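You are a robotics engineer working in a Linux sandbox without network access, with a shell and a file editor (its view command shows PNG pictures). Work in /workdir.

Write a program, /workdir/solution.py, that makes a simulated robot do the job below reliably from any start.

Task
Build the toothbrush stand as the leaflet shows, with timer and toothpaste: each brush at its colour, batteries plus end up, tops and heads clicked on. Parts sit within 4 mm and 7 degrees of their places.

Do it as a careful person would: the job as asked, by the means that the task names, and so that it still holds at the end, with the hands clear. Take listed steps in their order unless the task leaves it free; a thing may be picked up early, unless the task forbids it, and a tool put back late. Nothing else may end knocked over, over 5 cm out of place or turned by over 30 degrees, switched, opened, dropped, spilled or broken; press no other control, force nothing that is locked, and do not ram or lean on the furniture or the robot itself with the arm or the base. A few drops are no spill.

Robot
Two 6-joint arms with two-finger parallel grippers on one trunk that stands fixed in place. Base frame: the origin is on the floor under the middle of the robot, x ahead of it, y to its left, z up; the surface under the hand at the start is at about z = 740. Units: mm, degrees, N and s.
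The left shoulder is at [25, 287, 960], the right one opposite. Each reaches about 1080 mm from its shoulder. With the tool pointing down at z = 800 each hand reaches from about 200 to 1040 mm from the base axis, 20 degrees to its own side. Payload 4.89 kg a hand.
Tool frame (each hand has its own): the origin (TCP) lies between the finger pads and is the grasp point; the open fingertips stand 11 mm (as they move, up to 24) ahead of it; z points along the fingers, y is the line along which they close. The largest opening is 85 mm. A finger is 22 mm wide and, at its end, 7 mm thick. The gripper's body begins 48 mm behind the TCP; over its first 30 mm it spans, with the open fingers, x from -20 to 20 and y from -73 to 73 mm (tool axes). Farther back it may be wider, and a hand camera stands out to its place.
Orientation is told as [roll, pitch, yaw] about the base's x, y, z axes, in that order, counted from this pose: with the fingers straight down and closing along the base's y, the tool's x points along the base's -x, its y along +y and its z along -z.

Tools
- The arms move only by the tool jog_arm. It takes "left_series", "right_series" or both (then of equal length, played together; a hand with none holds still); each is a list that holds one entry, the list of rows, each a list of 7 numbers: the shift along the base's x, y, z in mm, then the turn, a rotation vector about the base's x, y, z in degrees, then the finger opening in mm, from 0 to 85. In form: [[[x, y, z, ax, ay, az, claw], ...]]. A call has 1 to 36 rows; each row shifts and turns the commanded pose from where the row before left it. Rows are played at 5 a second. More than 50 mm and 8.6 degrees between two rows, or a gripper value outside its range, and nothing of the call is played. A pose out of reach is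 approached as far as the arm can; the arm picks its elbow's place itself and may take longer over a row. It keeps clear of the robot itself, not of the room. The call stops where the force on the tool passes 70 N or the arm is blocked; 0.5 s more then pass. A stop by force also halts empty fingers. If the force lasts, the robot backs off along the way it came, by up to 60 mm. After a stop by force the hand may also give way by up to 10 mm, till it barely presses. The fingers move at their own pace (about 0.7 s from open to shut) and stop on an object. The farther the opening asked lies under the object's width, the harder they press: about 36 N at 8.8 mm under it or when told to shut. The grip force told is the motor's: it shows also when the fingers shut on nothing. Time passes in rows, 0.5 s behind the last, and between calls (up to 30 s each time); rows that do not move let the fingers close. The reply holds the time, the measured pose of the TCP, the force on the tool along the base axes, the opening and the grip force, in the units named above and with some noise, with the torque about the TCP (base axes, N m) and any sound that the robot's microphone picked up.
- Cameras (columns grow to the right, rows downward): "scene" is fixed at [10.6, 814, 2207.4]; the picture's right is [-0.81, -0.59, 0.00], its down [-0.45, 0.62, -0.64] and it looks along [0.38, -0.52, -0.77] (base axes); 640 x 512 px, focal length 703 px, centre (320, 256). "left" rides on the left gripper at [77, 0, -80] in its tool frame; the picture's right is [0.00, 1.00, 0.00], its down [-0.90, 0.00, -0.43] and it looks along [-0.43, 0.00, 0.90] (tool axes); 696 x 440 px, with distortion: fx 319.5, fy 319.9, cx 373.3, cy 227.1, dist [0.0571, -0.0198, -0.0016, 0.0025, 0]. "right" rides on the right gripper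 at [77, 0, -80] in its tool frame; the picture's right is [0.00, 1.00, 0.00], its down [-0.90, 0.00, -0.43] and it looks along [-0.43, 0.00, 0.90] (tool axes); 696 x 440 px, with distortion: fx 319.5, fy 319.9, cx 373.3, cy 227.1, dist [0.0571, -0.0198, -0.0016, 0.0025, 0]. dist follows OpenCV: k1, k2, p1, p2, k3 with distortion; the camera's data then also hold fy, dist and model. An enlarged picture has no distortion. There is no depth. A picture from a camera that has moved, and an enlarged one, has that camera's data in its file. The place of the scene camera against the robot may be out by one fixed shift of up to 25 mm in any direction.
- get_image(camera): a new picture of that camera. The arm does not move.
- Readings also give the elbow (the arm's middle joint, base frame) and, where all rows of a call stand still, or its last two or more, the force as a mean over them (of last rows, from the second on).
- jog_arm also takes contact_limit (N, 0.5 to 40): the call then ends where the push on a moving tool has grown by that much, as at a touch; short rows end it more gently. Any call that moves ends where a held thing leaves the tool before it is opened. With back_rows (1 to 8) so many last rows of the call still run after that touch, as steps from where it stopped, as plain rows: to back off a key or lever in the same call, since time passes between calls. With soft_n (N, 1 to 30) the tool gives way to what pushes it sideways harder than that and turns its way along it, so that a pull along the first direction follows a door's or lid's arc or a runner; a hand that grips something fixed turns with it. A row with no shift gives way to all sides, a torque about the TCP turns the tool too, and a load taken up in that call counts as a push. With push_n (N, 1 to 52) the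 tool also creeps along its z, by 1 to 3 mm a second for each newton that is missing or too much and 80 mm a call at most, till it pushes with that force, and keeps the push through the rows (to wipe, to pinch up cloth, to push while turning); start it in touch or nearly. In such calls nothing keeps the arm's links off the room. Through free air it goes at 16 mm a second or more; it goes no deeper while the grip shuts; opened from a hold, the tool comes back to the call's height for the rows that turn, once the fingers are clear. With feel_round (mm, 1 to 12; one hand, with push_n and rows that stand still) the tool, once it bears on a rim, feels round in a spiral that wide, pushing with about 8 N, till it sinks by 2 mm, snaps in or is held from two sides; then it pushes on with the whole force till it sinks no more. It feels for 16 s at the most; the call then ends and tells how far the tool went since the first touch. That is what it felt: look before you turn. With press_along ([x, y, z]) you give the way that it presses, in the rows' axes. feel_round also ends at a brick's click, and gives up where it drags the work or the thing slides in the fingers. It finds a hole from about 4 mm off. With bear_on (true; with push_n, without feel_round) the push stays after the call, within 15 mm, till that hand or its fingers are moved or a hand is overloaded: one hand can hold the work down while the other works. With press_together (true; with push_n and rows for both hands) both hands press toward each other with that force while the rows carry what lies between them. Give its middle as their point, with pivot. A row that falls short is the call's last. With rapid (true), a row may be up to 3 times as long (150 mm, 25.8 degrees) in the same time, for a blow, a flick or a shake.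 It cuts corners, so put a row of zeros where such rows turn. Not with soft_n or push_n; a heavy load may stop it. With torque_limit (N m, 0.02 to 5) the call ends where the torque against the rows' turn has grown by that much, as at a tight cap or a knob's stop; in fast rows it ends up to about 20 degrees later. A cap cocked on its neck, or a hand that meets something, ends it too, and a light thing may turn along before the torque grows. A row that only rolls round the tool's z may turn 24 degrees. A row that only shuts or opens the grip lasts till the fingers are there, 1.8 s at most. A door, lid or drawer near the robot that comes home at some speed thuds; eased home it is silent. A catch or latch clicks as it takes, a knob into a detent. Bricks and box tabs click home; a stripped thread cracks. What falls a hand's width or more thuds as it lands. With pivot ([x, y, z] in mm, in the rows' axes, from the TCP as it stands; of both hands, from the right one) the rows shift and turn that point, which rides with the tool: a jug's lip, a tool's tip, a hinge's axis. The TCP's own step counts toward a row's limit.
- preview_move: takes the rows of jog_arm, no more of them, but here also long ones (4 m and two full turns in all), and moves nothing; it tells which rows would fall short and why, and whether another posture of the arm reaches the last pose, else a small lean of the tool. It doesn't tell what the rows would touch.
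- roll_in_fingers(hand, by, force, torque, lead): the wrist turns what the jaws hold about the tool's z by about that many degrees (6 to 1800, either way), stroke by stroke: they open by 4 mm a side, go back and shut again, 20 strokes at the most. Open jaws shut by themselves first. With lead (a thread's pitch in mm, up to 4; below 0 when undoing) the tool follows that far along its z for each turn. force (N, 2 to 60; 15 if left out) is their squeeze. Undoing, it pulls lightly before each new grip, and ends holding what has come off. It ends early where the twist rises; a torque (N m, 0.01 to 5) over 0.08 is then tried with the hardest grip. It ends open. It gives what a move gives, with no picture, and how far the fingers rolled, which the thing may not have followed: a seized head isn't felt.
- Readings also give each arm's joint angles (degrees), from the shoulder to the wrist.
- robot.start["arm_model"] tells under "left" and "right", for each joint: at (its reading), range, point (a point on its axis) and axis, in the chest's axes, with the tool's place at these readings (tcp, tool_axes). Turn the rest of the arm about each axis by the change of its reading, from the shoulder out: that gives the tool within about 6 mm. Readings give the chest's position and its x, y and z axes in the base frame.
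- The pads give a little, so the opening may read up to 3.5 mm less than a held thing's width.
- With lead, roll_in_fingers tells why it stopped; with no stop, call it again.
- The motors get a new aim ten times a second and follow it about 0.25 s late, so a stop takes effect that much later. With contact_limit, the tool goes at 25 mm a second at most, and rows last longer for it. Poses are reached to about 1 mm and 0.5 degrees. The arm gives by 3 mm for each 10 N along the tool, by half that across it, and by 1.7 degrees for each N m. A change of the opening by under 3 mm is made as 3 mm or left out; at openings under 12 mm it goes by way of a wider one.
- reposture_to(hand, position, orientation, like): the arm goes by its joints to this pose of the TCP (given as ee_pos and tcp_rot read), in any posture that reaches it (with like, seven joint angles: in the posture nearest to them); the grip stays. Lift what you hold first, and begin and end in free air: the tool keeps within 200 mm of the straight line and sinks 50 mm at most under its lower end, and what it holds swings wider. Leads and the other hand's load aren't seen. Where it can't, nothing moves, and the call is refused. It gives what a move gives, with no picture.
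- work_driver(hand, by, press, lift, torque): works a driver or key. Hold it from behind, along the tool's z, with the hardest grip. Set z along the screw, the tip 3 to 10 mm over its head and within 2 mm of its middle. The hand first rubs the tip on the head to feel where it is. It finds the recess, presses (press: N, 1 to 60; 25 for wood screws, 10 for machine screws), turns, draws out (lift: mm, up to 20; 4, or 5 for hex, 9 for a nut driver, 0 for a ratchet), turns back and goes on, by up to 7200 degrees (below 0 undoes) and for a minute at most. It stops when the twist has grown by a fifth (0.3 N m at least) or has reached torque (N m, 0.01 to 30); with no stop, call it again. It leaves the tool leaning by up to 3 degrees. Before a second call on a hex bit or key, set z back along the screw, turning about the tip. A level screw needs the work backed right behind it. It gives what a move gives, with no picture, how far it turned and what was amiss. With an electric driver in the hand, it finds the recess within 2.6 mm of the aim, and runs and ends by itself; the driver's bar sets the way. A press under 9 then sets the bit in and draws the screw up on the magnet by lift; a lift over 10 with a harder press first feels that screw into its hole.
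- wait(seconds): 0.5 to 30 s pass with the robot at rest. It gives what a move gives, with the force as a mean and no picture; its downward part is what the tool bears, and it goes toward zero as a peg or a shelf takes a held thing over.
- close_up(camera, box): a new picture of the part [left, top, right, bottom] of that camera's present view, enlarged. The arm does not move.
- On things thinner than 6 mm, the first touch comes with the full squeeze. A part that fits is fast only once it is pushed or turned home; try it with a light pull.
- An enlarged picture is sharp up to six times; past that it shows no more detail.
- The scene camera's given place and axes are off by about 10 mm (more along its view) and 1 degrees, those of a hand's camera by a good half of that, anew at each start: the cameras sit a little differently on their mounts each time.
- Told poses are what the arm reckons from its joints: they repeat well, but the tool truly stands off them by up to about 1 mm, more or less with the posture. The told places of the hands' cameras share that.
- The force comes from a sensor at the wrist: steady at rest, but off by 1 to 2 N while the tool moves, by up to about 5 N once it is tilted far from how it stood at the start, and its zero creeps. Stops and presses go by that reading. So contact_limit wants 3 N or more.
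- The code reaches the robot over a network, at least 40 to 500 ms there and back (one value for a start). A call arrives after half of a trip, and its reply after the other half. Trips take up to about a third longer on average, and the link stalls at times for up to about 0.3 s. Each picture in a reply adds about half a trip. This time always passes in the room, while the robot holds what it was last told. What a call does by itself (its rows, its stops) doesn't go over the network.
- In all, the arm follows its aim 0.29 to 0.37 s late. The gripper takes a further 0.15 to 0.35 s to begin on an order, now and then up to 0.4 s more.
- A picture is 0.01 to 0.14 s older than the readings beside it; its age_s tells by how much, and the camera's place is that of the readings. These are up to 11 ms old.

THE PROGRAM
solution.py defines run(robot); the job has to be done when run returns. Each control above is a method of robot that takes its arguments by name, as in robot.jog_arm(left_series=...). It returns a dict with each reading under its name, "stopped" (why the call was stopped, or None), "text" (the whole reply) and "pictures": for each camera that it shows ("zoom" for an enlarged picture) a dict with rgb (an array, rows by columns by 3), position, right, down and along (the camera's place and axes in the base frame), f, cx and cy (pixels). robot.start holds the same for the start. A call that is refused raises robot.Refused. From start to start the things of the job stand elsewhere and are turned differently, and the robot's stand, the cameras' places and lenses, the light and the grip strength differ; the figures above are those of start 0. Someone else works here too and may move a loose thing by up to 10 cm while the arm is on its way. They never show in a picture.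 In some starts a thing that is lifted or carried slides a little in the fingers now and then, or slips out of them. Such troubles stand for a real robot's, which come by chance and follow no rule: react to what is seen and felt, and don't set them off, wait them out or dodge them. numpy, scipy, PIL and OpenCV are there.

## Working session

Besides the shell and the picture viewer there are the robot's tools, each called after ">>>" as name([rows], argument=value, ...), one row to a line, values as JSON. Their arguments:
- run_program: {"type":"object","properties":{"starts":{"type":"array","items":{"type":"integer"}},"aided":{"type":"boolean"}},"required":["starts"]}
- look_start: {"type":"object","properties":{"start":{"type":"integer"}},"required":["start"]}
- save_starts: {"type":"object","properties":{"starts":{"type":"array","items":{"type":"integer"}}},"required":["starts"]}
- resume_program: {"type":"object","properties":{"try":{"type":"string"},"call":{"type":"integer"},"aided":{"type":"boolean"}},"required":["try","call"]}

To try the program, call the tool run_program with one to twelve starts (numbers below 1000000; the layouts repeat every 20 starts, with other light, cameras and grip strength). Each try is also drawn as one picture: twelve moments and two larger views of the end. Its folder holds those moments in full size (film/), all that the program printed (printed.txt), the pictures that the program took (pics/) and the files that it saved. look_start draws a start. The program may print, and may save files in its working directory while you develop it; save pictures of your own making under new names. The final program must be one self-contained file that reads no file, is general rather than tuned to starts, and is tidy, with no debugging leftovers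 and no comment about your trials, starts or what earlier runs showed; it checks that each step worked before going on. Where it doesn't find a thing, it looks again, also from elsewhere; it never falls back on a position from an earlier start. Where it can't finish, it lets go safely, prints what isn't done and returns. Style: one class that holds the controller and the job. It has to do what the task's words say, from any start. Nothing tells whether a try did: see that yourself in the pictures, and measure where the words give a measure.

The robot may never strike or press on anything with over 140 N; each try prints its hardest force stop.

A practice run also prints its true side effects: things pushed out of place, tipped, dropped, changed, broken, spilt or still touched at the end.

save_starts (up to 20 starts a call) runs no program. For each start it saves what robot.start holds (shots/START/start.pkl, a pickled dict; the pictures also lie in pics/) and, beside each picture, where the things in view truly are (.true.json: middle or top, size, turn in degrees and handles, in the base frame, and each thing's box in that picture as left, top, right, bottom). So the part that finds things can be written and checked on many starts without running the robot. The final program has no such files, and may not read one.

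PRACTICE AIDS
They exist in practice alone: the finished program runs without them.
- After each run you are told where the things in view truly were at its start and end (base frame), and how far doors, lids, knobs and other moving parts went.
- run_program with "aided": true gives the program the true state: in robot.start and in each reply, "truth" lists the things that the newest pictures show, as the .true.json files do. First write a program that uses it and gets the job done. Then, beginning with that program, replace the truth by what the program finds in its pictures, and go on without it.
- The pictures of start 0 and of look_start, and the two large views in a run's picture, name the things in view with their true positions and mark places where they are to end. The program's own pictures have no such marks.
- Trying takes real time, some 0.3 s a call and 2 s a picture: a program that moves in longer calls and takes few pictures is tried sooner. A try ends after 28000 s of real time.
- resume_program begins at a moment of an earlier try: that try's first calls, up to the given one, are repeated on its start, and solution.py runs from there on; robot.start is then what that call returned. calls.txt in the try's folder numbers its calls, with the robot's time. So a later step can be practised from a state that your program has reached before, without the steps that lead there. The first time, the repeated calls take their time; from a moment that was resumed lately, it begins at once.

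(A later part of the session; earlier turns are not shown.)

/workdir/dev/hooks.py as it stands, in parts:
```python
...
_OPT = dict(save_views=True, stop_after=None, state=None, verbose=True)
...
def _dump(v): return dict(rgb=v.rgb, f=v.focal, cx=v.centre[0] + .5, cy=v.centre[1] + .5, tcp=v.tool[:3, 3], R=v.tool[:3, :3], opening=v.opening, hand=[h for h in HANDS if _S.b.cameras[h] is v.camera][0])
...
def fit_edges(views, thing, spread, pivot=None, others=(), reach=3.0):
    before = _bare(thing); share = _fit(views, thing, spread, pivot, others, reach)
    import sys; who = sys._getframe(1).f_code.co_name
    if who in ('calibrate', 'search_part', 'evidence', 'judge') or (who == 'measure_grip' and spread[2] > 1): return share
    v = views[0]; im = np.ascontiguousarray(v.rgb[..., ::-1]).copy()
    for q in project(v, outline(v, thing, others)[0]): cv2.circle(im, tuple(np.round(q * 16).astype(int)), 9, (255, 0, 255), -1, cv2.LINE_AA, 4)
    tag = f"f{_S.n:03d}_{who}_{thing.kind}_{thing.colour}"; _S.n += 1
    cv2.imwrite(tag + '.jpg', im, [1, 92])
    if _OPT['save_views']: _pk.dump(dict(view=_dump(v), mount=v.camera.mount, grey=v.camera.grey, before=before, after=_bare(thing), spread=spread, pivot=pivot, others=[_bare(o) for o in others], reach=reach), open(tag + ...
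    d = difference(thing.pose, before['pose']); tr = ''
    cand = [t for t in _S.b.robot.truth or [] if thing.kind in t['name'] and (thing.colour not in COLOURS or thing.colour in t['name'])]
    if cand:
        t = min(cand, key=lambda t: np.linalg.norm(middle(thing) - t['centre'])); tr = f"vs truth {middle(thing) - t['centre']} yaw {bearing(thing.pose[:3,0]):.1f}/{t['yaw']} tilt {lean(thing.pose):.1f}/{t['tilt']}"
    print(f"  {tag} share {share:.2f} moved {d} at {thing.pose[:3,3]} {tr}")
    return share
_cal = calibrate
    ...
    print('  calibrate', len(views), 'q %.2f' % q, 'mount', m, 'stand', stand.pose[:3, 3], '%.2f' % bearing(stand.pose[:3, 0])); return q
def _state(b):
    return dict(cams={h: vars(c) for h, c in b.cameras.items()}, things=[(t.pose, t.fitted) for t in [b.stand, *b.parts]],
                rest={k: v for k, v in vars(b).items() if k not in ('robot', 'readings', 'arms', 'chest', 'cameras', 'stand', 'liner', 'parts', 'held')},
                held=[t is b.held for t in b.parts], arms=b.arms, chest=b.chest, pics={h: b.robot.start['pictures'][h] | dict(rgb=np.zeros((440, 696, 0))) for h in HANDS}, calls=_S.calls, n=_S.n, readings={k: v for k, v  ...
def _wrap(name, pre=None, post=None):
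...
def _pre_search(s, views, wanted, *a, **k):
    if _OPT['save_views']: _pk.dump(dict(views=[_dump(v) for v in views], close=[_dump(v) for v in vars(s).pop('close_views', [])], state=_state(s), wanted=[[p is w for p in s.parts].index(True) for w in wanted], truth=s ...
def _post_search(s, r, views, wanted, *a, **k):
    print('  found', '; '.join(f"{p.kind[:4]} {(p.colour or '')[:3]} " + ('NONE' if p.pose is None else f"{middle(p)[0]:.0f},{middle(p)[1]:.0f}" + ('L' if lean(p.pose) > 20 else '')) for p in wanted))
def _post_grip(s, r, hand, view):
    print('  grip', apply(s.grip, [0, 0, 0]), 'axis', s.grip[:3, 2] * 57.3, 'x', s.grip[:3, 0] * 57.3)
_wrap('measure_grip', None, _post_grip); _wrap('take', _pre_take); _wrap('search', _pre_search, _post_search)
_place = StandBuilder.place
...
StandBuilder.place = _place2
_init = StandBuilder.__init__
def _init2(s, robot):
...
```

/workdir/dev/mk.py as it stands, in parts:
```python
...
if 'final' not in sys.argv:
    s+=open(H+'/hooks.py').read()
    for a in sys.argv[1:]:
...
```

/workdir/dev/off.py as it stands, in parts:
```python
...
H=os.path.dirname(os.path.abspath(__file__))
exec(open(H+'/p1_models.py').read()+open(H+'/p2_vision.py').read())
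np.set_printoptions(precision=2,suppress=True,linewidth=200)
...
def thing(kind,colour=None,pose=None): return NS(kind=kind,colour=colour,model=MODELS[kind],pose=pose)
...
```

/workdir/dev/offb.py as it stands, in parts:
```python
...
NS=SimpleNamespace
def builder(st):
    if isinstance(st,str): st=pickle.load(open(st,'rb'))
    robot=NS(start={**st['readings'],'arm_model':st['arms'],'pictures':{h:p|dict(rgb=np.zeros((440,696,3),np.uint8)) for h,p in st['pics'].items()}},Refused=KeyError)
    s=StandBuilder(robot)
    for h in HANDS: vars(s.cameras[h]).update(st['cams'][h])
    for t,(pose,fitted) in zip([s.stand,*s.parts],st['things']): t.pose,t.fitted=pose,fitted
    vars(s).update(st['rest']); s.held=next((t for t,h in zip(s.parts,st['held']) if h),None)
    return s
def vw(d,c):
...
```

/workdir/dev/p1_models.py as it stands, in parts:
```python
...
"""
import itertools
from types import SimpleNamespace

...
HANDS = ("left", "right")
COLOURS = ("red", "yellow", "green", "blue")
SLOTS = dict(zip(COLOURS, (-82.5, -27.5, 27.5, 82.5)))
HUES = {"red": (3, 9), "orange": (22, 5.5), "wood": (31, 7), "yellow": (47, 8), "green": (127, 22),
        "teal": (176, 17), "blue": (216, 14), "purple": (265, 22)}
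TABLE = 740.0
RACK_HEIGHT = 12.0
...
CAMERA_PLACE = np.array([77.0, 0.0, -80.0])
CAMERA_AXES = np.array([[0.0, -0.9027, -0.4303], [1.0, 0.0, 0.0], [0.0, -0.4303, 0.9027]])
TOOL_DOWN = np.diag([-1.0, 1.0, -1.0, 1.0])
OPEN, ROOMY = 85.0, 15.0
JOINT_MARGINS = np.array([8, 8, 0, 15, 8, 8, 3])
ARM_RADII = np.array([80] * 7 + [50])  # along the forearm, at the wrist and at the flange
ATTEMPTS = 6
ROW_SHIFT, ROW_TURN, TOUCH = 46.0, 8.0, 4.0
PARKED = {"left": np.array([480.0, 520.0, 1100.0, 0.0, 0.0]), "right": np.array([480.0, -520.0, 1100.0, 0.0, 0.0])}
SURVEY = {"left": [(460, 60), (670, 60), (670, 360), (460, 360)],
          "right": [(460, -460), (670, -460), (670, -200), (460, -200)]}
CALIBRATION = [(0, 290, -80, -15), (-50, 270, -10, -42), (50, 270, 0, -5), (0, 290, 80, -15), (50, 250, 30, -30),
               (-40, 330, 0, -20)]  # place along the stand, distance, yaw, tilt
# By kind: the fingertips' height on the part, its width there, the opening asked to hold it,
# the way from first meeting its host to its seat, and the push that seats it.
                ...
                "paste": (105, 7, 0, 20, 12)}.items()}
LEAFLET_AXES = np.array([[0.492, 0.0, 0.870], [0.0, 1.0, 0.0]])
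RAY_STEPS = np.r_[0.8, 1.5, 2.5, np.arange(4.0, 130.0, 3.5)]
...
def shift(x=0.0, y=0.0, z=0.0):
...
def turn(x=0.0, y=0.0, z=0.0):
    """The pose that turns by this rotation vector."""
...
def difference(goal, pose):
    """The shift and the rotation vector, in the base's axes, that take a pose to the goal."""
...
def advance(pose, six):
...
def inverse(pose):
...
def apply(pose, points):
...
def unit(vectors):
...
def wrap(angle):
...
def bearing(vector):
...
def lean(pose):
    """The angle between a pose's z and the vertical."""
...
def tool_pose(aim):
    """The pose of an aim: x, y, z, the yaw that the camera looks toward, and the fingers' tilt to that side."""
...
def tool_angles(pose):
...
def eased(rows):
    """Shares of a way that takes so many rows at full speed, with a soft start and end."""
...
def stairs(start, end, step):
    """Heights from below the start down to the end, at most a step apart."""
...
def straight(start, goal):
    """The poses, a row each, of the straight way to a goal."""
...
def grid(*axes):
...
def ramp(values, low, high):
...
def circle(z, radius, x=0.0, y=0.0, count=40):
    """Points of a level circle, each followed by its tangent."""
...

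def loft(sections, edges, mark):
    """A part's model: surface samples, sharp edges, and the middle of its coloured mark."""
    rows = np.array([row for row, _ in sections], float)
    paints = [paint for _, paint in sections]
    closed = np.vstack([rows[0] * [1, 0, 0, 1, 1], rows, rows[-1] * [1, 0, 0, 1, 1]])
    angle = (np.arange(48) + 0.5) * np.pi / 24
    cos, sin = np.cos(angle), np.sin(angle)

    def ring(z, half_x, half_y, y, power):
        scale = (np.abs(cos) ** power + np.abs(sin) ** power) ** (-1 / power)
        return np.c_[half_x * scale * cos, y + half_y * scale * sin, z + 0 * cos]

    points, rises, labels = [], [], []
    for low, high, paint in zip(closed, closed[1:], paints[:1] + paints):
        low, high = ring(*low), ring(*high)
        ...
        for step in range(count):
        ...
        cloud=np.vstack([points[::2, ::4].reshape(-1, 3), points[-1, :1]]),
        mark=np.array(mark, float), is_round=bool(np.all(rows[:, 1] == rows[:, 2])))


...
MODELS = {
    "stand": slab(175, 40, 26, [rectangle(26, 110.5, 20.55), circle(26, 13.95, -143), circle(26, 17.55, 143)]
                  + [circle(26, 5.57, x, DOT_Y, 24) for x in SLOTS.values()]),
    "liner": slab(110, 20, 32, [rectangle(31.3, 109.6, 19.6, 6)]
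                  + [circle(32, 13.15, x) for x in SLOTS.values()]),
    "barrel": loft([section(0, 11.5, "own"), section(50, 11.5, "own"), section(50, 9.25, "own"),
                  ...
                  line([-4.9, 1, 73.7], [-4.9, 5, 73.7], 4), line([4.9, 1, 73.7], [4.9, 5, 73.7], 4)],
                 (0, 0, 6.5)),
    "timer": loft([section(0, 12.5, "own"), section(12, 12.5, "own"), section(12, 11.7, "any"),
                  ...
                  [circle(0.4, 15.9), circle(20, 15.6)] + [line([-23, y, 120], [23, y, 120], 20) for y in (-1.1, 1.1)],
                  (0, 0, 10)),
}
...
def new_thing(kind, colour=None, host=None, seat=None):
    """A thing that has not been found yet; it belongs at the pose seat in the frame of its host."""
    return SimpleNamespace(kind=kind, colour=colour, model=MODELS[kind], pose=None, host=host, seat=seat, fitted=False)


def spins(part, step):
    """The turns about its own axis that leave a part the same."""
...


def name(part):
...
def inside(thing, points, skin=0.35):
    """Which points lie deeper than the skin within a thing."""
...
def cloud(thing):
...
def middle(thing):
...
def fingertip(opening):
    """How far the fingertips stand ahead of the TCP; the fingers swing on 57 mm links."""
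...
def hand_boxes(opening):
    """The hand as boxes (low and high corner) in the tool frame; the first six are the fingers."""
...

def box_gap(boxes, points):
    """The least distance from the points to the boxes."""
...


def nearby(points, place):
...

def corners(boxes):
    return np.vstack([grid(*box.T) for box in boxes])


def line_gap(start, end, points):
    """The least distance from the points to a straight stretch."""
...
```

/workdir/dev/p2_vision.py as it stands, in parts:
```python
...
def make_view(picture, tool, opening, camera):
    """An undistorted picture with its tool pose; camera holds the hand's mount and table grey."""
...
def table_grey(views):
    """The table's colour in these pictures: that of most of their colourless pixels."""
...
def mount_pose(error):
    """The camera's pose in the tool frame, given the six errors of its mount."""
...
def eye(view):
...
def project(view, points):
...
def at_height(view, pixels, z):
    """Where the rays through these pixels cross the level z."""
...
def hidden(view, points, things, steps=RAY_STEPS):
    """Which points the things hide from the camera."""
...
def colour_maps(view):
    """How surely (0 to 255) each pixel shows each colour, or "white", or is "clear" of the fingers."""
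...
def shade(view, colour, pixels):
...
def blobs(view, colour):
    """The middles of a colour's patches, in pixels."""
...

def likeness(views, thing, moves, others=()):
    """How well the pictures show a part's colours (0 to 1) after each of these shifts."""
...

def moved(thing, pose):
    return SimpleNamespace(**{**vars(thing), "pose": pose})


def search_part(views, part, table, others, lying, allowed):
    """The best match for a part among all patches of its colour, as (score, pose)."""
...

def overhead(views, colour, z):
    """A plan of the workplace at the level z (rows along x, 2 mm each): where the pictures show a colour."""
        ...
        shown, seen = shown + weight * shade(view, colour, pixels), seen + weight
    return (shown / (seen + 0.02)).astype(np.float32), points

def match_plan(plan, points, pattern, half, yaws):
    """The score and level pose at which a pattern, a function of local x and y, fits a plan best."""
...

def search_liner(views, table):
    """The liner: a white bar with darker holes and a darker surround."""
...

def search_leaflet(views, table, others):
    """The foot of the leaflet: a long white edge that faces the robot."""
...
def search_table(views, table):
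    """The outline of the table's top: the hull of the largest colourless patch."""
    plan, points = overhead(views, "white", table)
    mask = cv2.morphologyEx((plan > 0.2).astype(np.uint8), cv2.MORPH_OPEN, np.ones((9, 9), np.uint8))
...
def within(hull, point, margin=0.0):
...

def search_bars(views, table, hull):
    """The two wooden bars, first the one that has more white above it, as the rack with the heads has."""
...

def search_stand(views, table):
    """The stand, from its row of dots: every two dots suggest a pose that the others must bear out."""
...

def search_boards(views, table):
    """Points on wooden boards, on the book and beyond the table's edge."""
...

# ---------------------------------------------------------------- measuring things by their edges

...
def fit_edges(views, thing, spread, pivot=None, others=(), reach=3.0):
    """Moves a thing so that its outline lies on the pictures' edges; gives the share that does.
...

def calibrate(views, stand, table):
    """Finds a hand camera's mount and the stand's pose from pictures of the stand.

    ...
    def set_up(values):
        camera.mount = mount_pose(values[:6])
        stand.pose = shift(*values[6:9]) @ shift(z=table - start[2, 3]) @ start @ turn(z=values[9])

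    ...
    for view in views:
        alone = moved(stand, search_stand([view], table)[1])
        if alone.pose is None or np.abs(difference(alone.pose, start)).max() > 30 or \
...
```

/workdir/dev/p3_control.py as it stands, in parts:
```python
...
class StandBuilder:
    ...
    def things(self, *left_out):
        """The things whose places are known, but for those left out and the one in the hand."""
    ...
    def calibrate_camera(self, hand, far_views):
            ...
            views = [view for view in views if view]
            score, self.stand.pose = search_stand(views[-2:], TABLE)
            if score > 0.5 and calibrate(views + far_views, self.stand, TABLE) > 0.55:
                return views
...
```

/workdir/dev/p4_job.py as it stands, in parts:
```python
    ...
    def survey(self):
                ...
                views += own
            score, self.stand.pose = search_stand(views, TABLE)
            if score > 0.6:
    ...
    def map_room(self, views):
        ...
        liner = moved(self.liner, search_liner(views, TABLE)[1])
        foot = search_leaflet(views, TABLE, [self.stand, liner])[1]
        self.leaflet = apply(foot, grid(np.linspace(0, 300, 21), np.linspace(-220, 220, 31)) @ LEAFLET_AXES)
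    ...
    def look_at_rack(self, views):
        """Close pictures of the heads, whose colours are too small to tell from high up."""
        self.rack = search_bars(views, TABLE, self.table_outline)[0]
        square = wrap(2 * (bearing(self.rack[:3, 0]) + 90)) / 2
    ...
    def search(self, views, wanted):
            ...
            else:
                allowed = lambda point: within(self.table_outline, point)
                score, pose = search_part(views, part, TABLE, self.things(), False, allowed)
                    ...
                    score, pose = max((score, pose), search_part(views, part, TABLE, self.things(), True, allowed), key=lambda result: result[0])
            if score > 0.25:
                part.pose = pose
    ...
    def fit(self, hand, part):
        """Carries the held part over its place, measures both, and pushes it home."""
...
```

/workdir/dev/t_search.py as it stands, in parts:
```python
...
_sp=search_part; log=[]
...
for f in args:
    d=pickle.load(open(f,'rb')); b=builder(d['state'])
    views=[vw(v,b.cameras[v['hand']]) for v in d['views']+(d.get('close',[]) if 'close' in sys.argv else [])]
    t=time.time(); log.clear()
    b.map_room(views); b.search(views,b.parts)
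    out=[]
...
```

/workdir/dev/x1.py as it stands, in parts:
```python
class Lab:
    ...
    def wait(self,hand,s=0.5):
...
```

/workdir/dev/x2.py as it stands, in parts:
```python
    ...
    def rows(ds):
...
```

View /tmp/m.png

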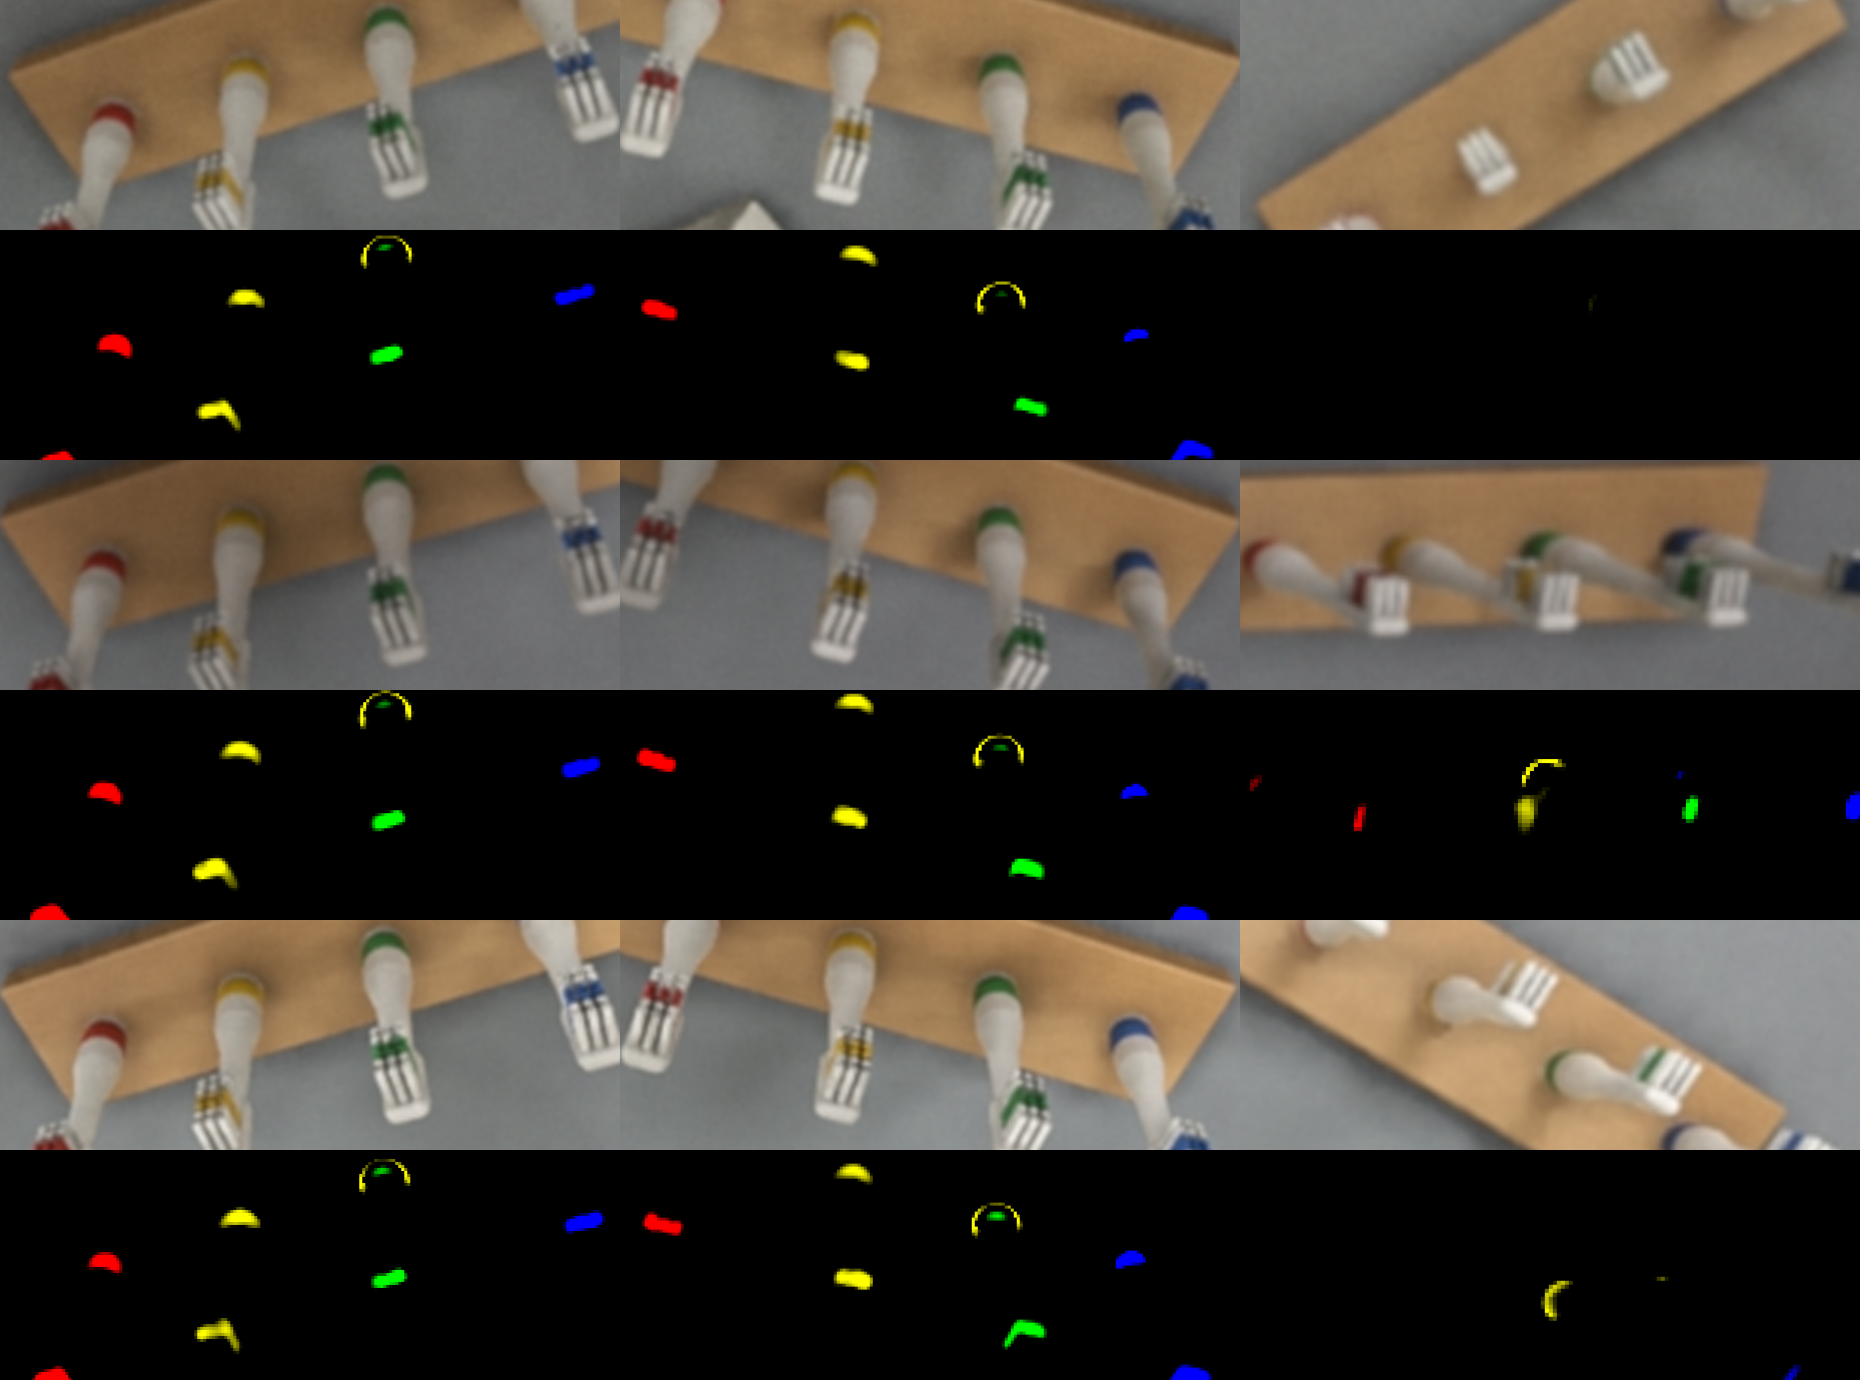

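```bash
cd /workdir/dev; python - <<'E'
s=open('p2_vision.py').read()
a=s.index("def likeness(views"); b=s.index("def overhead(views")
s=s[:a]+'''def magnification(view, point):
    """Pixels to the mm at a point; 0 if it lies outside the picture."""
    size = np.array(view.rgb.shape[1::-1])
    in_picture = np.all(np.abs(project(view, point) - size / 2) < size / 2 + 30)
    return in_picture * view.focal / np.linalg.norm(point - eye(view))


def likeness(views, thing, moves, others=()):
    """How well the pictures show a part's colours (0 to 1) after each of these shifts."""
    model, pick = thing.model, (slice(None, None, 2), slice(None, None, 4))
    points = apply(thing.pose, model.points[pick].reshape(-1, 3))
    faces, paints = model.faces[pick].reshape(-1, 3) @ thing.pose[:3, :3].T, model.paints[pick].ravel()
    light = 0.3 + 0.7 * ramp(unit(faces)[:, 2], 0.2, 0.8)
    centre = apply(thing.pose, model.marks[0])
    halo = centre + circle(0, model.rows[0, 1] + 12, count=12)[:, :3]
    shown = {paint: np.zeros(len(moves)) for paint in ("own", "white", "halo") if paint in paints or paint == "halo"}
    seen = {paint: np.zeros(len(moves)) for paint in shown}
    for view in views:
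        detail = magnification(view, centre) ** 2
        if not detail:
            continue
        area = (faces * unit(eye(view) - points)).sum(1)
        area[area > 0] *= ~hidden(view, points[area > 0], [thing, *others], RAY_STEPS[::2])
        for paint in shown:
            chosen = (area > 0) & (paints == paint)
            spots, weights = (halo, np.ones(len(halo))) if paint == "halo" else (points[chosen], area[chosen])
            if len(spots):
                pixels = project(view, spots + moves[:, None])
                weights = shade(view, "clear", pixels) * weights * detail
                values = shade(view, "white" if paint == "white" else thing.colour, pixels)
                if paint == "white":
                    values = np.minimum(values / light[chosen], 1.0)
                shown[paint] += (weights * values).sum(1)
                seen[paint] += weights.sum(1)
    share = {paint: shown[paint] / (seen[paint] + 1.5) for paint in shown}
    return share["own"] * share.get("white", 1.0) * (1 - share["halo"] ** 2)


def tint(views, colour, points):
    """The share of the pictures that show a colour at any of the points, among those that see them."""
    shown = seen = 0.0
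    for view in views:
        pixels = project(view, points[None])
        clear = shade(view, "clear", pixels) * magnification(view, points.mean(0)) ** 2
        shown += (clear * shade(view, colour, pixels)).max()
        seen += clear.mean()
    return shown / (seen + 0.05)


def erase(views, colours, points):
    """Takes colours out of the pictures within the outline of the points, as a known thing explains them."""
    for view, colour in itertools.product(views, colours):
        hull = cv2.convexHull(np.clip(project(view, points), -5000, 5000).astype(np.int32))
        cv2.fillConvexPoly(colour_maps(view)[colour], hull, 0)
        cv2.polylines(colour_maps(view)[colour], [hull], True, 0, 5)


def standing(kind, floor):
    """The ways in which a part can stand at this height over the table."""
    yaws = [0] if MODELS[kind].is_round else range(0, 360 if kind == "head" else 180, 30)
    return [shift(z=TABLE + floor) @ turn(z=yaw) for yaw in yaws]


def lying(kind, floor):
    """The ways in which a part can lie at this height over the table."""
    droop, rolls = {"top": (1.0, [0]), "paste": (7.5, [90]), "head": (1.0, [0, 90, 180])}.get(kind, (0.0, [0]))
    return [shift(z=TABLE + floor + MODELS[kind].rows[0, 1]) @ turn(z=heading) @ turn(y=90 + droop) @ turn(z=roll)
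            for heading in range(0, 360, 20) for roll in rolls]


def climb(views, thing, others, free=False):
    """Shifts and turns a part to where its colours fit best; if free, it may also rise and tip. Gives that fit."""
    score, upright = 0.0, lean(thing.pose) < 10
    for step, swing in [(3.0, 15.0)] * 2 * free + [(2.5, 10.0), (1.5, 5.0), (0.7, 2.5)]:
        moves = grid(*[np.arange(-2, 3) * step] * 2, np.arange(-free, free + 1) * step)
        axes = [] if thing.model.is_round and upright else [np.array([0, 0, 1.0])]
        axes += [unit(np.cross(thing.pose[:3, 2], [0, 0, 1]))] if free and not upright else []
        pivot, trials = shift(*apply(thing.pose, thing.model.marks[0])), []
        for angles in [np.zeros(3)] + [side * swing * axis for axis in axes for side in (-1, 1)]:
            trial = moved(thing, pivot @ turn(*angles) @ inverse(pivot) @ thing.pose)
            scores = likeness(views, trial, moves, others)
            trials.append((scores.max(), shift(*moves[scores.argmax()]) @ trial.pose))
        score, thing.pose = max(trials, key=lambda trial: trial[0])
    return score


def judge(views, thing, others, free=False):
    """Refines a guess at a part's pose by colours and then by edges; gives how well both bear it out."""
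    colours = climb(views, thing, others, free)
    nearest = sorted(views, key=lambda view: -magnification(view, middle(thing)))[:4]
    spread = np.array([1.5, 1.5, 1.5, 4, 4, 4]) * [1, 1, free, *[free and lean(thing.pose) > 10] * 2, 1] + 0.01
    return colours ** 0.5 * fit_edges(nearest, thing, spread, others=others) if colours > 0.1 else 0.0


def search_part(views, part, others, rests, area, free=False):
    """The best match, as (score, pose), for a part in any of these rest poses at any patch of its colour."""
    trials, moves = [], grid(*[np.arange(-8, 9, 4.0)] * 2, [0])
    patches = [(view, blobs(view, part.colour)) for view in views]
    for mark in part.model.marks:
        for height, poses in itertools.groupby(rests, lambda pose: round(apply(pose, [0, 0, mark[2]])[2])):
            poses = list(poses)
            seeds = np.vstack([at_height(view, pixels, height) for view, pixels in patches])
            while len(seeds):
                near = np.linalg.norm(seeds - seeds[0], axis=1) < 10
                seed, seeds = seeds[near].mean(0), seeds[~near]
                if not within(area, seed) or tint(views, part.colour, seed + moves) < 0.3 or \\
                        any(inside(other, seed) for other in others):
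                    continue
                guesses = [moved(part, shift(*(seed - apply(pose, mark))[:2]) @ pose) for pose in poses]
                scores = np.array([likeness(views, guess, moves) for guess in guesses])
                for k in np.argsort(-scores.max(1))[:2]:
                    trials.append((scores[k].max(), moved(part, shift(*moves[scores[k].argmax()]) @ guesses[k].pose)))
    trials = sorted(trials, key=lambda trial: -trial[0])[:5]
    results = [(judge(views, trial, others, free), trial.pose) for score, trial in trials if score > 0.4 * trials[0][0]]
    return max(results, key=lambda result: result[0], default=(0.0, None))


'''+s[b:]
s=s.replace("def moved(thing, pose):\n    return SimpleNamespace(**{**vars(thing), \"pose\": pose})\n\n\n","")
# the table's height is a constant
s=s.replace("(views, table, others)","(views, others)").replace("(views, table, hull)","(views, hull)").replace("(views, stand, table)","(views, stand)").replace("(views, table)","(views)").replace("([view], table)","([view])")
s=s.replace("table + ","TABLE + ").replace('"white", table)','"white", TABLE)').replace("z=table - ","z=TABLE - ")
open('p2_vision.py','w').write(s)
s=open('p1_models.py').read()
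s=s.replace('''def loft(sections, edges, mark):
    """A part's model: surface samples, sharp edges, and the middle of its coloured mark."""''','''def loft(sections, edges, *marks):
    """A part's model: surface samples, sharp edges, and the middles of its coloured marks."""''').replace("mark=np.array(mark, float)","marks=np.array(marks, float)")
s=s.replace("(0, 0, 6.5)),","(0, 0, 6.5), (0, -7, 62)),").replace("                  (0, 0, 10)),","                  (0, 0, 10), (0, 0, 66)),")
s=s.replace('"green": (127, 22)','"green": (120, 28)')
s=s.replace('''def spins(part''','''def moved(thing, pose):
    return SimpleNamespace(**{**vars(thing), "pose": pose})


def spins(part''')
open('p1_models.py','w').write(s)
for f in ('p3_control.py','p4_job.py'):
    s=open(f).read()
    s=s.replace("(views, TABLE, [self","(views, [self").replace("(views, TABLE, self.table_outline)","(views, self.table_outline)").replace("self.stand, TABLE)","self.stand)").replace("(views, TABLE)","(views)").replace("(views[-2:], TABLE)","(views[-2:])")
    if f=='p4_job.py':
        a=s.index("                allowed = lambda"); b=s.index("            if score > 0.25:")
        s=s[:a]+'''                rests = standing(part.kind, RACK_HEIGHT * (part.kind == "head")) + lying(part.kind, 0) * (part.kind == "top")
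                score, pose = search_part(views, part, self.things(), rests, self.table_outline)
                if score < SURE or ALWAYS:
                    rests = [pose for floor in FLOORS for way in (standing, lying) for pose in way(part.kind, floor)]
                    score, pose = max((score, pose), search_part(views, part, self.things(), rests, self.table_outline, True), key=lambda result: result[0])
'''+s[b:]
        s="\nSURE=0.0; ALWAYS=False; FLOORS=(0,16,32)\n".join(['',''])[:0]+s
    open(f,'w').write(s)
s=open('p1_models.py').read()
s=s.replace("ATTEMPTS = 6","ATTEMPTS = 6\nSURE, ALWAYS, FLOORS = 0.0, False, (0, 16, 32)")
open('p1_models.py','w').write(s)
s=open('hooks.py').read()
s=s.replace("def calibrate(views, stand, table):\n    q = _cal(views, stand, table)","def calibrate(views, stand):\n    q = _cal(views, stand)")
open('hooks.py','w').write(s)
E
grep -n 'table\b' p2_vision.py | grep -v '"""'; (python t_search.py odd > /tmp/o1 2>&1 &  python t_search.py even > /tmp/o2 2>&1; wait); cat /tmp/o1 /tmp/o2
```

```text
266:def search_table(views):
014_start2 15s li  bar0.49 bay0.52 bag0.46 bab0.48 bap0.74 bap0.62 bap0.60 bap0.56 tor0.80 toy0.82L tog0.79L tob0.77L her0.45 hey0.50 heg0.41 heb0.46 tio0.54 pat0.53
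019_start6 16s li  bar0.42 bay0.46 bag0.45 bab0.47 bap0.60 bap0.55 bap0.52 bap0.49 tor0.71 toy0.81L tog0.77L tob0.80L her0.40 hey0.48!y-12 heg0.44 heb0.48 tio0.45 pat0.51
020_start104 15s li  bar0.57 bay0.56 bag0.45 bab0.55 bap0.65 bap0.61 bap0.57 bap0.50 tor0.81L toy0.80L tog0.80L tob0.35L her0.42 hey0.38 heg0.32 heb0.35 tio0.65 pat0.48
020_start110 14s li  bar0.40 bay0.42 bag0.33 bab0.44 bap0.63 bap0.56 bap0.53!150 bap0.47!125 tor0.67L toy0.80L tog0.83L tob0.80L her0.39 hey0.39 heg0.36 heb0.39 tio0.64 pat0.55
020_start113 15s li  bar0.55 bay0.62 bag0.51 bab0.56 bap0.64 bap0.58 bap0.57 bap0.52 tor0.78L toy0.47L!20 tog0.77L tob0.68L her0.47 hey0.44 heg0.39 heb0.42 tio0.60 pat0.57
020_start116 18s li  bar0.46 bay0.49 bag0.51 bab0.43 bap0.73 bap0.71 bap0.69 bap0.60 tor0.62L toy0.71L tog0.74L tob0.64L her0.41 hey0.43 heg0.45 heb0.49 tio0.69 pat0.52
009_start7 14s li  bar0.39 bay0.47 bag0.35 bab0.43 bap0.59 bap0.57 bap0.53 bap0.53 tor0.65L toy0.80L tog0.73L tob0.62 her0.32!y17 hey0.33 heg0.30 heb0.33 tio0.70 pat0.55
019_start5 15s li  bar0.46 bay0.53 bag0.54 bab0.51 bap0.73 bap0.71 bap0.69 bap0.67 tor0.82L toy0.72L tog0.76L tob0.66L her0.43 hey0.44 heg0.45 heb0.47 tio0.66 pat0.51
020_start101 14s li  bar0.57 bay0.59 bag0.52 bab0.44 bap0.70 bap0.64 bap0.56 bap0.46 tor0.69L toy0.76L tog0.74L tob0.77L her0.39 hey0.40 heg0.30 heb0.36 tio0.44 pat0.58
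020_start109 16s li  bar0.49 bay0.60 bag0.45 bab0.61 bap0.73 bap0.66 bap0.66 bap0.57 tor0.76L toy0.71L tog0.59L tob0.64L her0.39!y13 hey0.37!y19 heg0.36 heb0.36 tio0.65 pat0.51
020_start112 18s li  bar0.52 bay0.56 bag0.49 bab0.48 bap0.70 bap0.58 bap0.56 bap0.55 tor0.79L toy0.76L tog0.80L tob0.81L her0.46 hey0.47 heg0.43 heb0.45 tio0.62 pat0.49
020_start115 18s li  bar0.50 bay0.60 bag0.52 bab0.52 bap0.65 bap0.65 bap0.63 bap0.62 tor0.79L toy0.73L tog0.79L tob0.76L her0.39 hey0.34 heg0.35 heb0.37 tio0.68 pat0.43
```

```bash
cd /workdir/dev; python - <<'E'
s=open('p2_vision.py').read()
s=s.replace('''                for k in np.argsort(-scores.max(1))[:2]:
''','''                order = np.argsort(-scores.max(1))
                reversed_ones = [k for k in order if np.sum(poses[k][:3, :3] * poses[order[0]][:3, :3]) < 0]
                for k in [order[0], *reversed_ones[:1]]:
''')
open('p2_vision.py','w').write(s)
s=open('t_search.py').read()
s+='''    if 'fp' in sys.argv:
        out=[];t=time.time()
        for p in [b.parts[i] for i in (1,2,3,4,5,9,10,12,13,14,15,16,17,18)]:
            rests=[pose for floor in FLOORS for way in (standing,lying) for pose in way(p.kind,floor)]
            sc,pose=_sp(views,p,b.things(),rests,b.table_outline,True)
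            if sc>0.1: out.append(f"{p.kind[:3]}{p.colour[0]} {sc:.2f}@{pose[0,3]:.0f},{pose[1,3]:.0f},{pose[2,3]:.0f}")
        print('   FP %.0fs'%(time.time()-t),'; '.join(out),flush=True)
'''
open('t_search.py','w').write(s)
E
(python t_search.py odd fp > /tmp/o1 2>&1 &  python t_search.py even fp > /tmp/o2 2>&1; wait); cat /tmp/o1 /tmp/o2 | sed -e 's/ bar.*tor/ tor/' -e 's/ her.*//'
```

```text
014_start2 17s li  tor0.80 toy0.82L tog0.79L tob0.77L
   FP 20s barr 0.18@938,484,740; bary 0.16@866,-812,795; hear 0.16@902,447,777; timo 0.15@441,636,777
019_start6 18s li  tor0.71 toy0.81L tog0.77L tob0.80L
   FP 19s barr 0.21@921,561,779; bary 0.43@828,707,766; topr 0.18@886,498,775; topy 0.11@836,711,801; topb 0.11@626,-57,735; hear 0.15@925,501,774; heay 0.25@745,-321,753; heab 0.21@629,-53,750
020_start104 15s li  tor0.81L toy0.80L tog0.80L tob0.77L
   FP 18s barr 0.26@837,441,748; bary 0.20@837,-814,788; topr 0.11@800,460,745; hear 0.13@828,480,738
020_start110 15s li  tor0.67L toy0.80L tog0.83L tob0.80L
   FP 19s barr 0.23@922,524,743; bary 0.23@842,698,799; topr 0.19@774,583,797; hear 0.15@813,625,763; heay 0.30@653,-319,753; timo 0.20@223,-577,779
020_start113 14s li  tor0.78L toy0.77L tog0.77L tob0.68L
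   FP 20s barr 0.53@821,522,768; bary 0.22@799,706,756; topr 0.20@800,556,770; hear 0.23@806,573,768; heay 0.12@783,648,778; timo 0.11@233,-581,796
020_start116 18s li  tor0.62L toy0.71L tog0.74L tob0.64L
   FP 24s barr 0.23@980,470,760; bary 0.15@878,-774,782; topb 0.16@671,-90,776; hear 0.10@947,482,768; heay 0.28@759,-386,752; heag 0.24@665,-67,747; heab 0.26@683,-118,748
009_start7 15s li  tor0.65L toy0.80L tog0.73L tob0.62
   FP 18s barr 0.38@873,493,776; bary 0.20@859,-771,794; topr 0.18@830,477,788; hear 0.14@867,495,771; heay 0.34@698,-356,754; timo 0.10@730,-394,722
019_start5 18s li  tor0.82L toy0.72L tog0.76L tob0.66L
   FP 13s barr 0.45@979,434,749; bary 0.20@878,-831,799; topr 0.23@954,472,745; hear 0.23@948,443,762; heay 0.25@765,-408,754; timo 0.10@790,-454,742
020_start101 15s li  tor0.69L toy0.76L tog0.74L tob0.77L
   FP 31s barr 0.39@922,506,786; bary 0.20@846,691,780; topr 0.16@859,503,751; hear 0.15@889,510,745; heag 0.10@529,-44,750; heab 0.13@530,-100,754
020_start109 18s li  tor0.76L toy0.71L tog0.59L tob0.64L
   FP 29s barr 0.35@884,503,757; bary 0.18@836,-708,805; topr 0.20@878,465,780; topy 0.11@913,-708,739; hear 0.15@876,502,765; heab 0.17@500,-87,756
020_start112 18s li  tor0.79L toy0.76L tog0.80L tob0.81L
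   FP 32s barr 0.42@968,500,777; bary 0.26@891,682,790; barb 0.13@706,-96,753; topr 0.21@914,512,794; topy 0.15@827,649,790; topb 0.17@709,-75,731; hear 0.21@953,501,768; heay 0.18@697,32,752; heag 0.18@700,-23,753; heab 0.25@706,-81,752; timo 0.13@764,773,791
020_start115 14s li  tor0.79L toy0.73L tog0.79L tob0.76L
   FP 17s barr 0.36@965,552,779; bary 0.20@835,750,768; topr 0.11@992,584,780; topy 0.13@693,719,772; heag 0.11@538,39,753; timo 0.14@765,-257,696
```

```bash
cd /workdir/dev; cp p3_control.py /tmp/p3_old.py; cp p4_job.py /tmp/p4_old.py; cat > p3_control.py <<'E'


# ---------------------------------------------------------------- the job

class Trouble(Exception):
    """A step did not work out."""


class NoWay(Trouble):
    """A move was not begun, because the arm would not get there."""


class StandBuilder:
    """Builds the stand step by step. One hand works at a time, while the other is parked."""

    def __init__(self, robot):
        self.robot, self.readings = robot, dict(robot.start)
        self.arms = robot.start["arm_model"]
        self.chest = shift(*robot.start["chest position"])
        self.chest[:3, :3] = np.array(robot.start["chest axes"]).T
        self.cameras = {hand: SimpleNamespace(mount=mount_pose(np.zeros(6)), grey=np.full(3, 130.0)) for hand in HANDS}
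        self.hand = "right"
        self.command, self.angles, self.opening = self.tool(), tool_angles(self.tool()), OPEN
        self.held, self.grip, self.width, self.clicked = None, None, None, False
        self.table_outline, self.fixtures, self.decoys, self.scenery = None, np.empty((0, 3)), [], []
        self.stand = new_thing("stand")
        self.liner = new_thing("liner", host=self.stand, seat=shift(z=6))
        barrels = [new_thing("barrel", colour, self.liner, shift(SLOTS[colour], 0, 4)) for colour in COLOURS]
        batteries = [new_thing("battery", "purple", barrel, shift(z=20)) for barrel in barrels]
        tops = [new_thing("top", barrel.colour, barrel, shift(z=50)) for barrel in barrels]
        heads = [new_thing("head", top.colour, top, shift(z=65)) for top in tops]
        extras = [new_thing("timer", "orange", self.stand, shift(-143, 0, 6)),
                  new_thing("paste", "teal", self.stand, shift(143, 0, 6))]
        self.parts = [self.liner, *barrels, *batteries, *tops, *heads, *extras]

    # ------------------------------------------------------------ the working arm

    def use(self, hand):
        """Makes this the working hand, after parking the other."""
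        if hand != self.hand:
            self.travel(PARKED[self.hand])
            self.hand = hand
            self.command, self.angles, self.opening = self.tool(), tool_angles(self.tool()), OPEN

    def tool(self):
        pose = shift(*self.readings[f"{self.hand}_ee_pos"])
        pose[:3, :3] = Rotation.from_euler("xyz", self.readings[f"{self.hand}_tcp_rot"], degrees=True).as_matrix()
        return pose @ TOOL_DOWN

    def height(self):
        return self.tool()[2, 3]

    def gap(self):
        return self.readings[f"{self.hand}_opening"]

    def follow(self, poses, **options):
        """Leads the tool through the poses, a row each; gives why it was stopped, or None."""
        for first in range(0, len(poses), 36):
            path = [self.command, *poses[first:first + 36]]
            rows = [[*map(float, difference(after, before)), float(self.opening)]
                    for before, after in zip(path, path[1:])]
            reply = self.robot.jog_arm(**{f"{self.hand}_series": [rows]}, **options)
            self.command = path[-1]
            self.take_readings(reply)
            if reply["stopped"]:
                return reply["stopped"]
        return None

    def take_readings(self, reply):
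        """Notes a reply, and notices a click or a held part that has gone."""
        self.readings.update(reply)
        self.clicked |= bool(re.search("heard.*(snap|click)", reply["text"]))
        if reply["stopped"]:
            self.command = self.tool()
        if self.held and self.gap() < self.opening + 0.2 * (self.width - self.opening):
            self.held.pose, self.held = self.tool() @ self.grip, None
            raise Trouble("it slipped out of the fingers")

    def run_through(self, poses):
        """Moves through free air along the poses and makes sure that the tool has arrived."""
        stopped = self.follow(poses)
        miss = difference(self.tool(), poses[-1])
        if stopped or np.abs(miss).max() > 5:
            self.command = self.tool()
            raise Trouble(f"the {self.hand} arm did not arrive: {stopped or 'out of reach'}")
        self.command = advance(self.command, 0.3 * miss)

    def rise(self, way):
        self.run_through(straight(self.command, shift(z=way) @ self.command))

    def settle(self, goal, tolerance):
        """Goes to a pose exactly; joints stick over short ways, so each new try takes a short run-up."""
        if np.abs(difference(goal, self.tool())).max() > 2:
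            self.travel(np.r_[goal[:3, 3], self.angles + wrap(tool_angles(goal) - self.angles)], goal)
        for _ in range(5):
            miss = difference(goal, self.tool())
            if np.hypot(*miss[:2]) < tolerance and (self.held is not self.liner or abs(miss[5]) < 0.15):
                return
            self.run_through([advance(goal, share * RUN_UP) for share in (0.6, 1, 0.4, 0)])

    def feel_down(self, heights, force):
        """Lowers the tool through these heights, a row each; tells whether it met this force first."""
        poses = [shift(z=z - self.command[2, 3]) @ self.command for z in heights]
        return bool(self.follow(poses, contact_limit=force))

    def set_opening(self, opening):
        self.opening = min(opening, OPEN)
        self.follow([self.command])

    # ------------------------------------------------------------ keeping clear

    def things(self, *left_out):
        """The things whose places are known, but for those left out and the one in the hand."""
        return [thing for thing in [self.stand, *self.parts]
                if thing.pose is not None and all(thing is not other for other in (self.held, *left_out))]

    def obstacles(self, *left_out):
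        return np.vstack([self.fixtures, *map(cloud, self.things(*left_out))])

    def arm_at(self, hand, joints):
        """The joints' points and axes and the tool's pose at these joint readings."""
        arm, pose, points, axes = self.arms[hand], self.chest, [], []
        for point, axis, change in zip(np.array(arm["point"]), np.array(arm["axis"]), joints - arm["at"]):
            points.append(apply(pose, point))
            axes.append(pose[:3, :3] @ axis)
            pose = pose @ shift(*point) @ turn(*axis * change) @ shift(*-point)
        tool = shift(*arm["tcp"])
        tool[:3, :3] = np.array(arm["tool_axes"]).T
        return np.array(points), np.array(axes), pose @ tool

    def arm_fits(self, hand, aim, obstacles):
        """Whether the arm reaches an aim, with its forearm and wrist clear of the table and the obstacles."""
        joints = np.array(self.arms[hand]["at"], float)
        home = self.arm_at(hand, joints)[2]
        start = np.r_[home[:3, 3], tool_angles(home)]
        for share in (0.2, 0.4, 0.6, 0.8, 1, 1, 1, 1):
            points, axes, pose = self.arm_at(hand, joints)
            miss = difference(tool_pose(start + share * (aim - start)), pose)
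            slopes = np.c_[np.radians(np.cross(axes, pose[:3, 3] - points)), axes].T
            joints += np.clip(np.linalg.lstsq(slopes, miss, rcond=1e-4)[0], -60, 60)
        low, high = np.array(self.arms[hand]["range"]).T
        if np.abs(miss).max() > 1 or np.any((low < high) & (np.minimum(joints - low, high - joints) < JOINT_MARGINS)):
            return False
        spots = np.vstack([np.linspace(points[3], points[4], 6), points[5:]])
        gaps = np.linalg.norm(obstacles - spots[:, None], axis=-1).min(1, initial=np.inf)
        return bool(np.all(np.minimum(gaps, spots[:, 2] - TABLE) > ARM_RADII))

    def choose_aim(self, hand, aims, opening, obstacles, sight=None):
        """Of the aims that the arm reaches, the roomiest, with its room; sight is a point to keep in view."""
        rated, boxes = [], hand_boxes(opening)
        for aim in aims:
            pose, near = tool_pose(aim), nearby(obstacles, aim[:3])
            over_table = apply(pose, corners(boxes[6:]))[:, 2].min() - TABLE
            room = min(box_gap(boxes, apply(inverse(pose), near)), over_table, ROOMY)
            view = 0 if sight is None else line_gap(sight, apply(pose, CAMERA_PLACE), near[near[:, 2] > sight[2]])
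            for yaw in (wrap(aim[3]), wrap(aim[3]) - np.copysign(360, wrap(aim[3]))):
                rated.append((room + 0.1 * min(view, 30) - 0.004 * abs(yaw), room, np.r_[aim[:3], yaw, aim[4]]))
        for _, room, aim in sorted(rated, key=lambda entry: -entry[0]):
            above = np.r_[aim[:2], max(aim[2] + 40, TABLE + 200), aim[3:]]
            if room > 0 and self.arm_fits(hand, aim, obstacles) and self.arm_fits(hand, above, obstacles):
                return room, aim
        return 0.0, None

    def room_at(self, aims):
        """The least room that the hand and its load have at any of these aims."""
        boxes, obstacles = hand_boxes(self.opening), self.obstacles()
        if self.held:
            load = apply(self.grip, self.held.model.cloud)
            boxes = np.vstack([hand_boxes(self.width), [[load.min(0), load.max(0)]]])
        return min(min(box_gap(boxes, apply(inverse(tool_pose(aim)), nearby(obstacles, aim[:3]))),
                       apply(tool_pose(aim), corners(boxes))[:, 2].min() - TABLE) for aim in aims)

    def travel(self, aim, end=None):
        """Rises as far as need be, crosses over, and sinks to the aim, or to an exact pose near it."""
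        start = np.r_[self.command[:3, 3], self.angles]
        count = int((np.abs(aim - start) / [30, 30, np.inf, 10, 10]).max()) + 2
        way = np.linspace(start, aim, count)
        for floor in np.arange(way[:, 2].min(), 1160.0, 15.0):
            way[:, 2] = np.maximum(way[:, 2], floor)
            if self.room_at(way) > (25 if count > 2 else 5):
                break
        if not all(self.arm_fits(self.hand, step, self.obstacles()) for step in way[:0:-3]):
            raise NoWay(f"the {self.hand} arm has no clear way")
        pace = np.diff(way, axis=0) * (count - 1)
        rows = max(np.linalg.norm(pace[:, :3], axis=1).max() / ROW_SHIFT, np.hypot(*pace[0, 3:]) / ROW_TURN)
        poses = straight(self.command, tool_pose(way[0]))
        poses += map(tool_pose, interp1d(np.linspace(0, 1, count), way, axis=0)(eased(rows)))
        poses += straight(poses[-1], tool_pose(aim) if end is None else end)
        try:
            self.run_through(poses)
        finally:
            reached = way[np.argmin(np.linalg.norm(way[:, :2] - self.tool()[:2, 3], axis=1)
                                    + np.abs(wrap(way[:, 3] - tool_angles(self.tool())[0]))), 3:]
            self.angles = reached + wrap(tool_angles(self.tool()) - reached)

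    # ------------------------------------------------------------ looking

    def look(self, points=None):
        """A picture from the hand at rest; given points, a close-up around them."""
        self.take_readings(self.robot.wait(seconds=0.5))
        lens, camera = self.robot.start["pictures"][self.hand], self.cameras[self.hand]
        size = np.array(lens["rgb"].shape[1::-1], float)
        box = np.r_[0, 0, size]
        if points is not None:
            pixels = project(make_view(lens, self.tool(), OPEN, camera), points)
            half = size / 2 * np.clip((np.ptp(pixels, axis=0) / size).max() + 0.12, 0.25, 1.0)
            centre = np.clip((pixels.min(0) + pixels.max(0)) / 2, half, size - half)
            box = np.r_[centre - half, centre + half]
        picture = self.robot.close_up(camera=self.hand, box=box.tolist())["pictures"]["zoom"]
        return make_view(picture, self.tool(), self.gap(), camera)

    def look_at(self, point, distance, angles, points=None):
        """A list with a picture of a point from the roomiest of these yaws and tilts; empty if none will do."""
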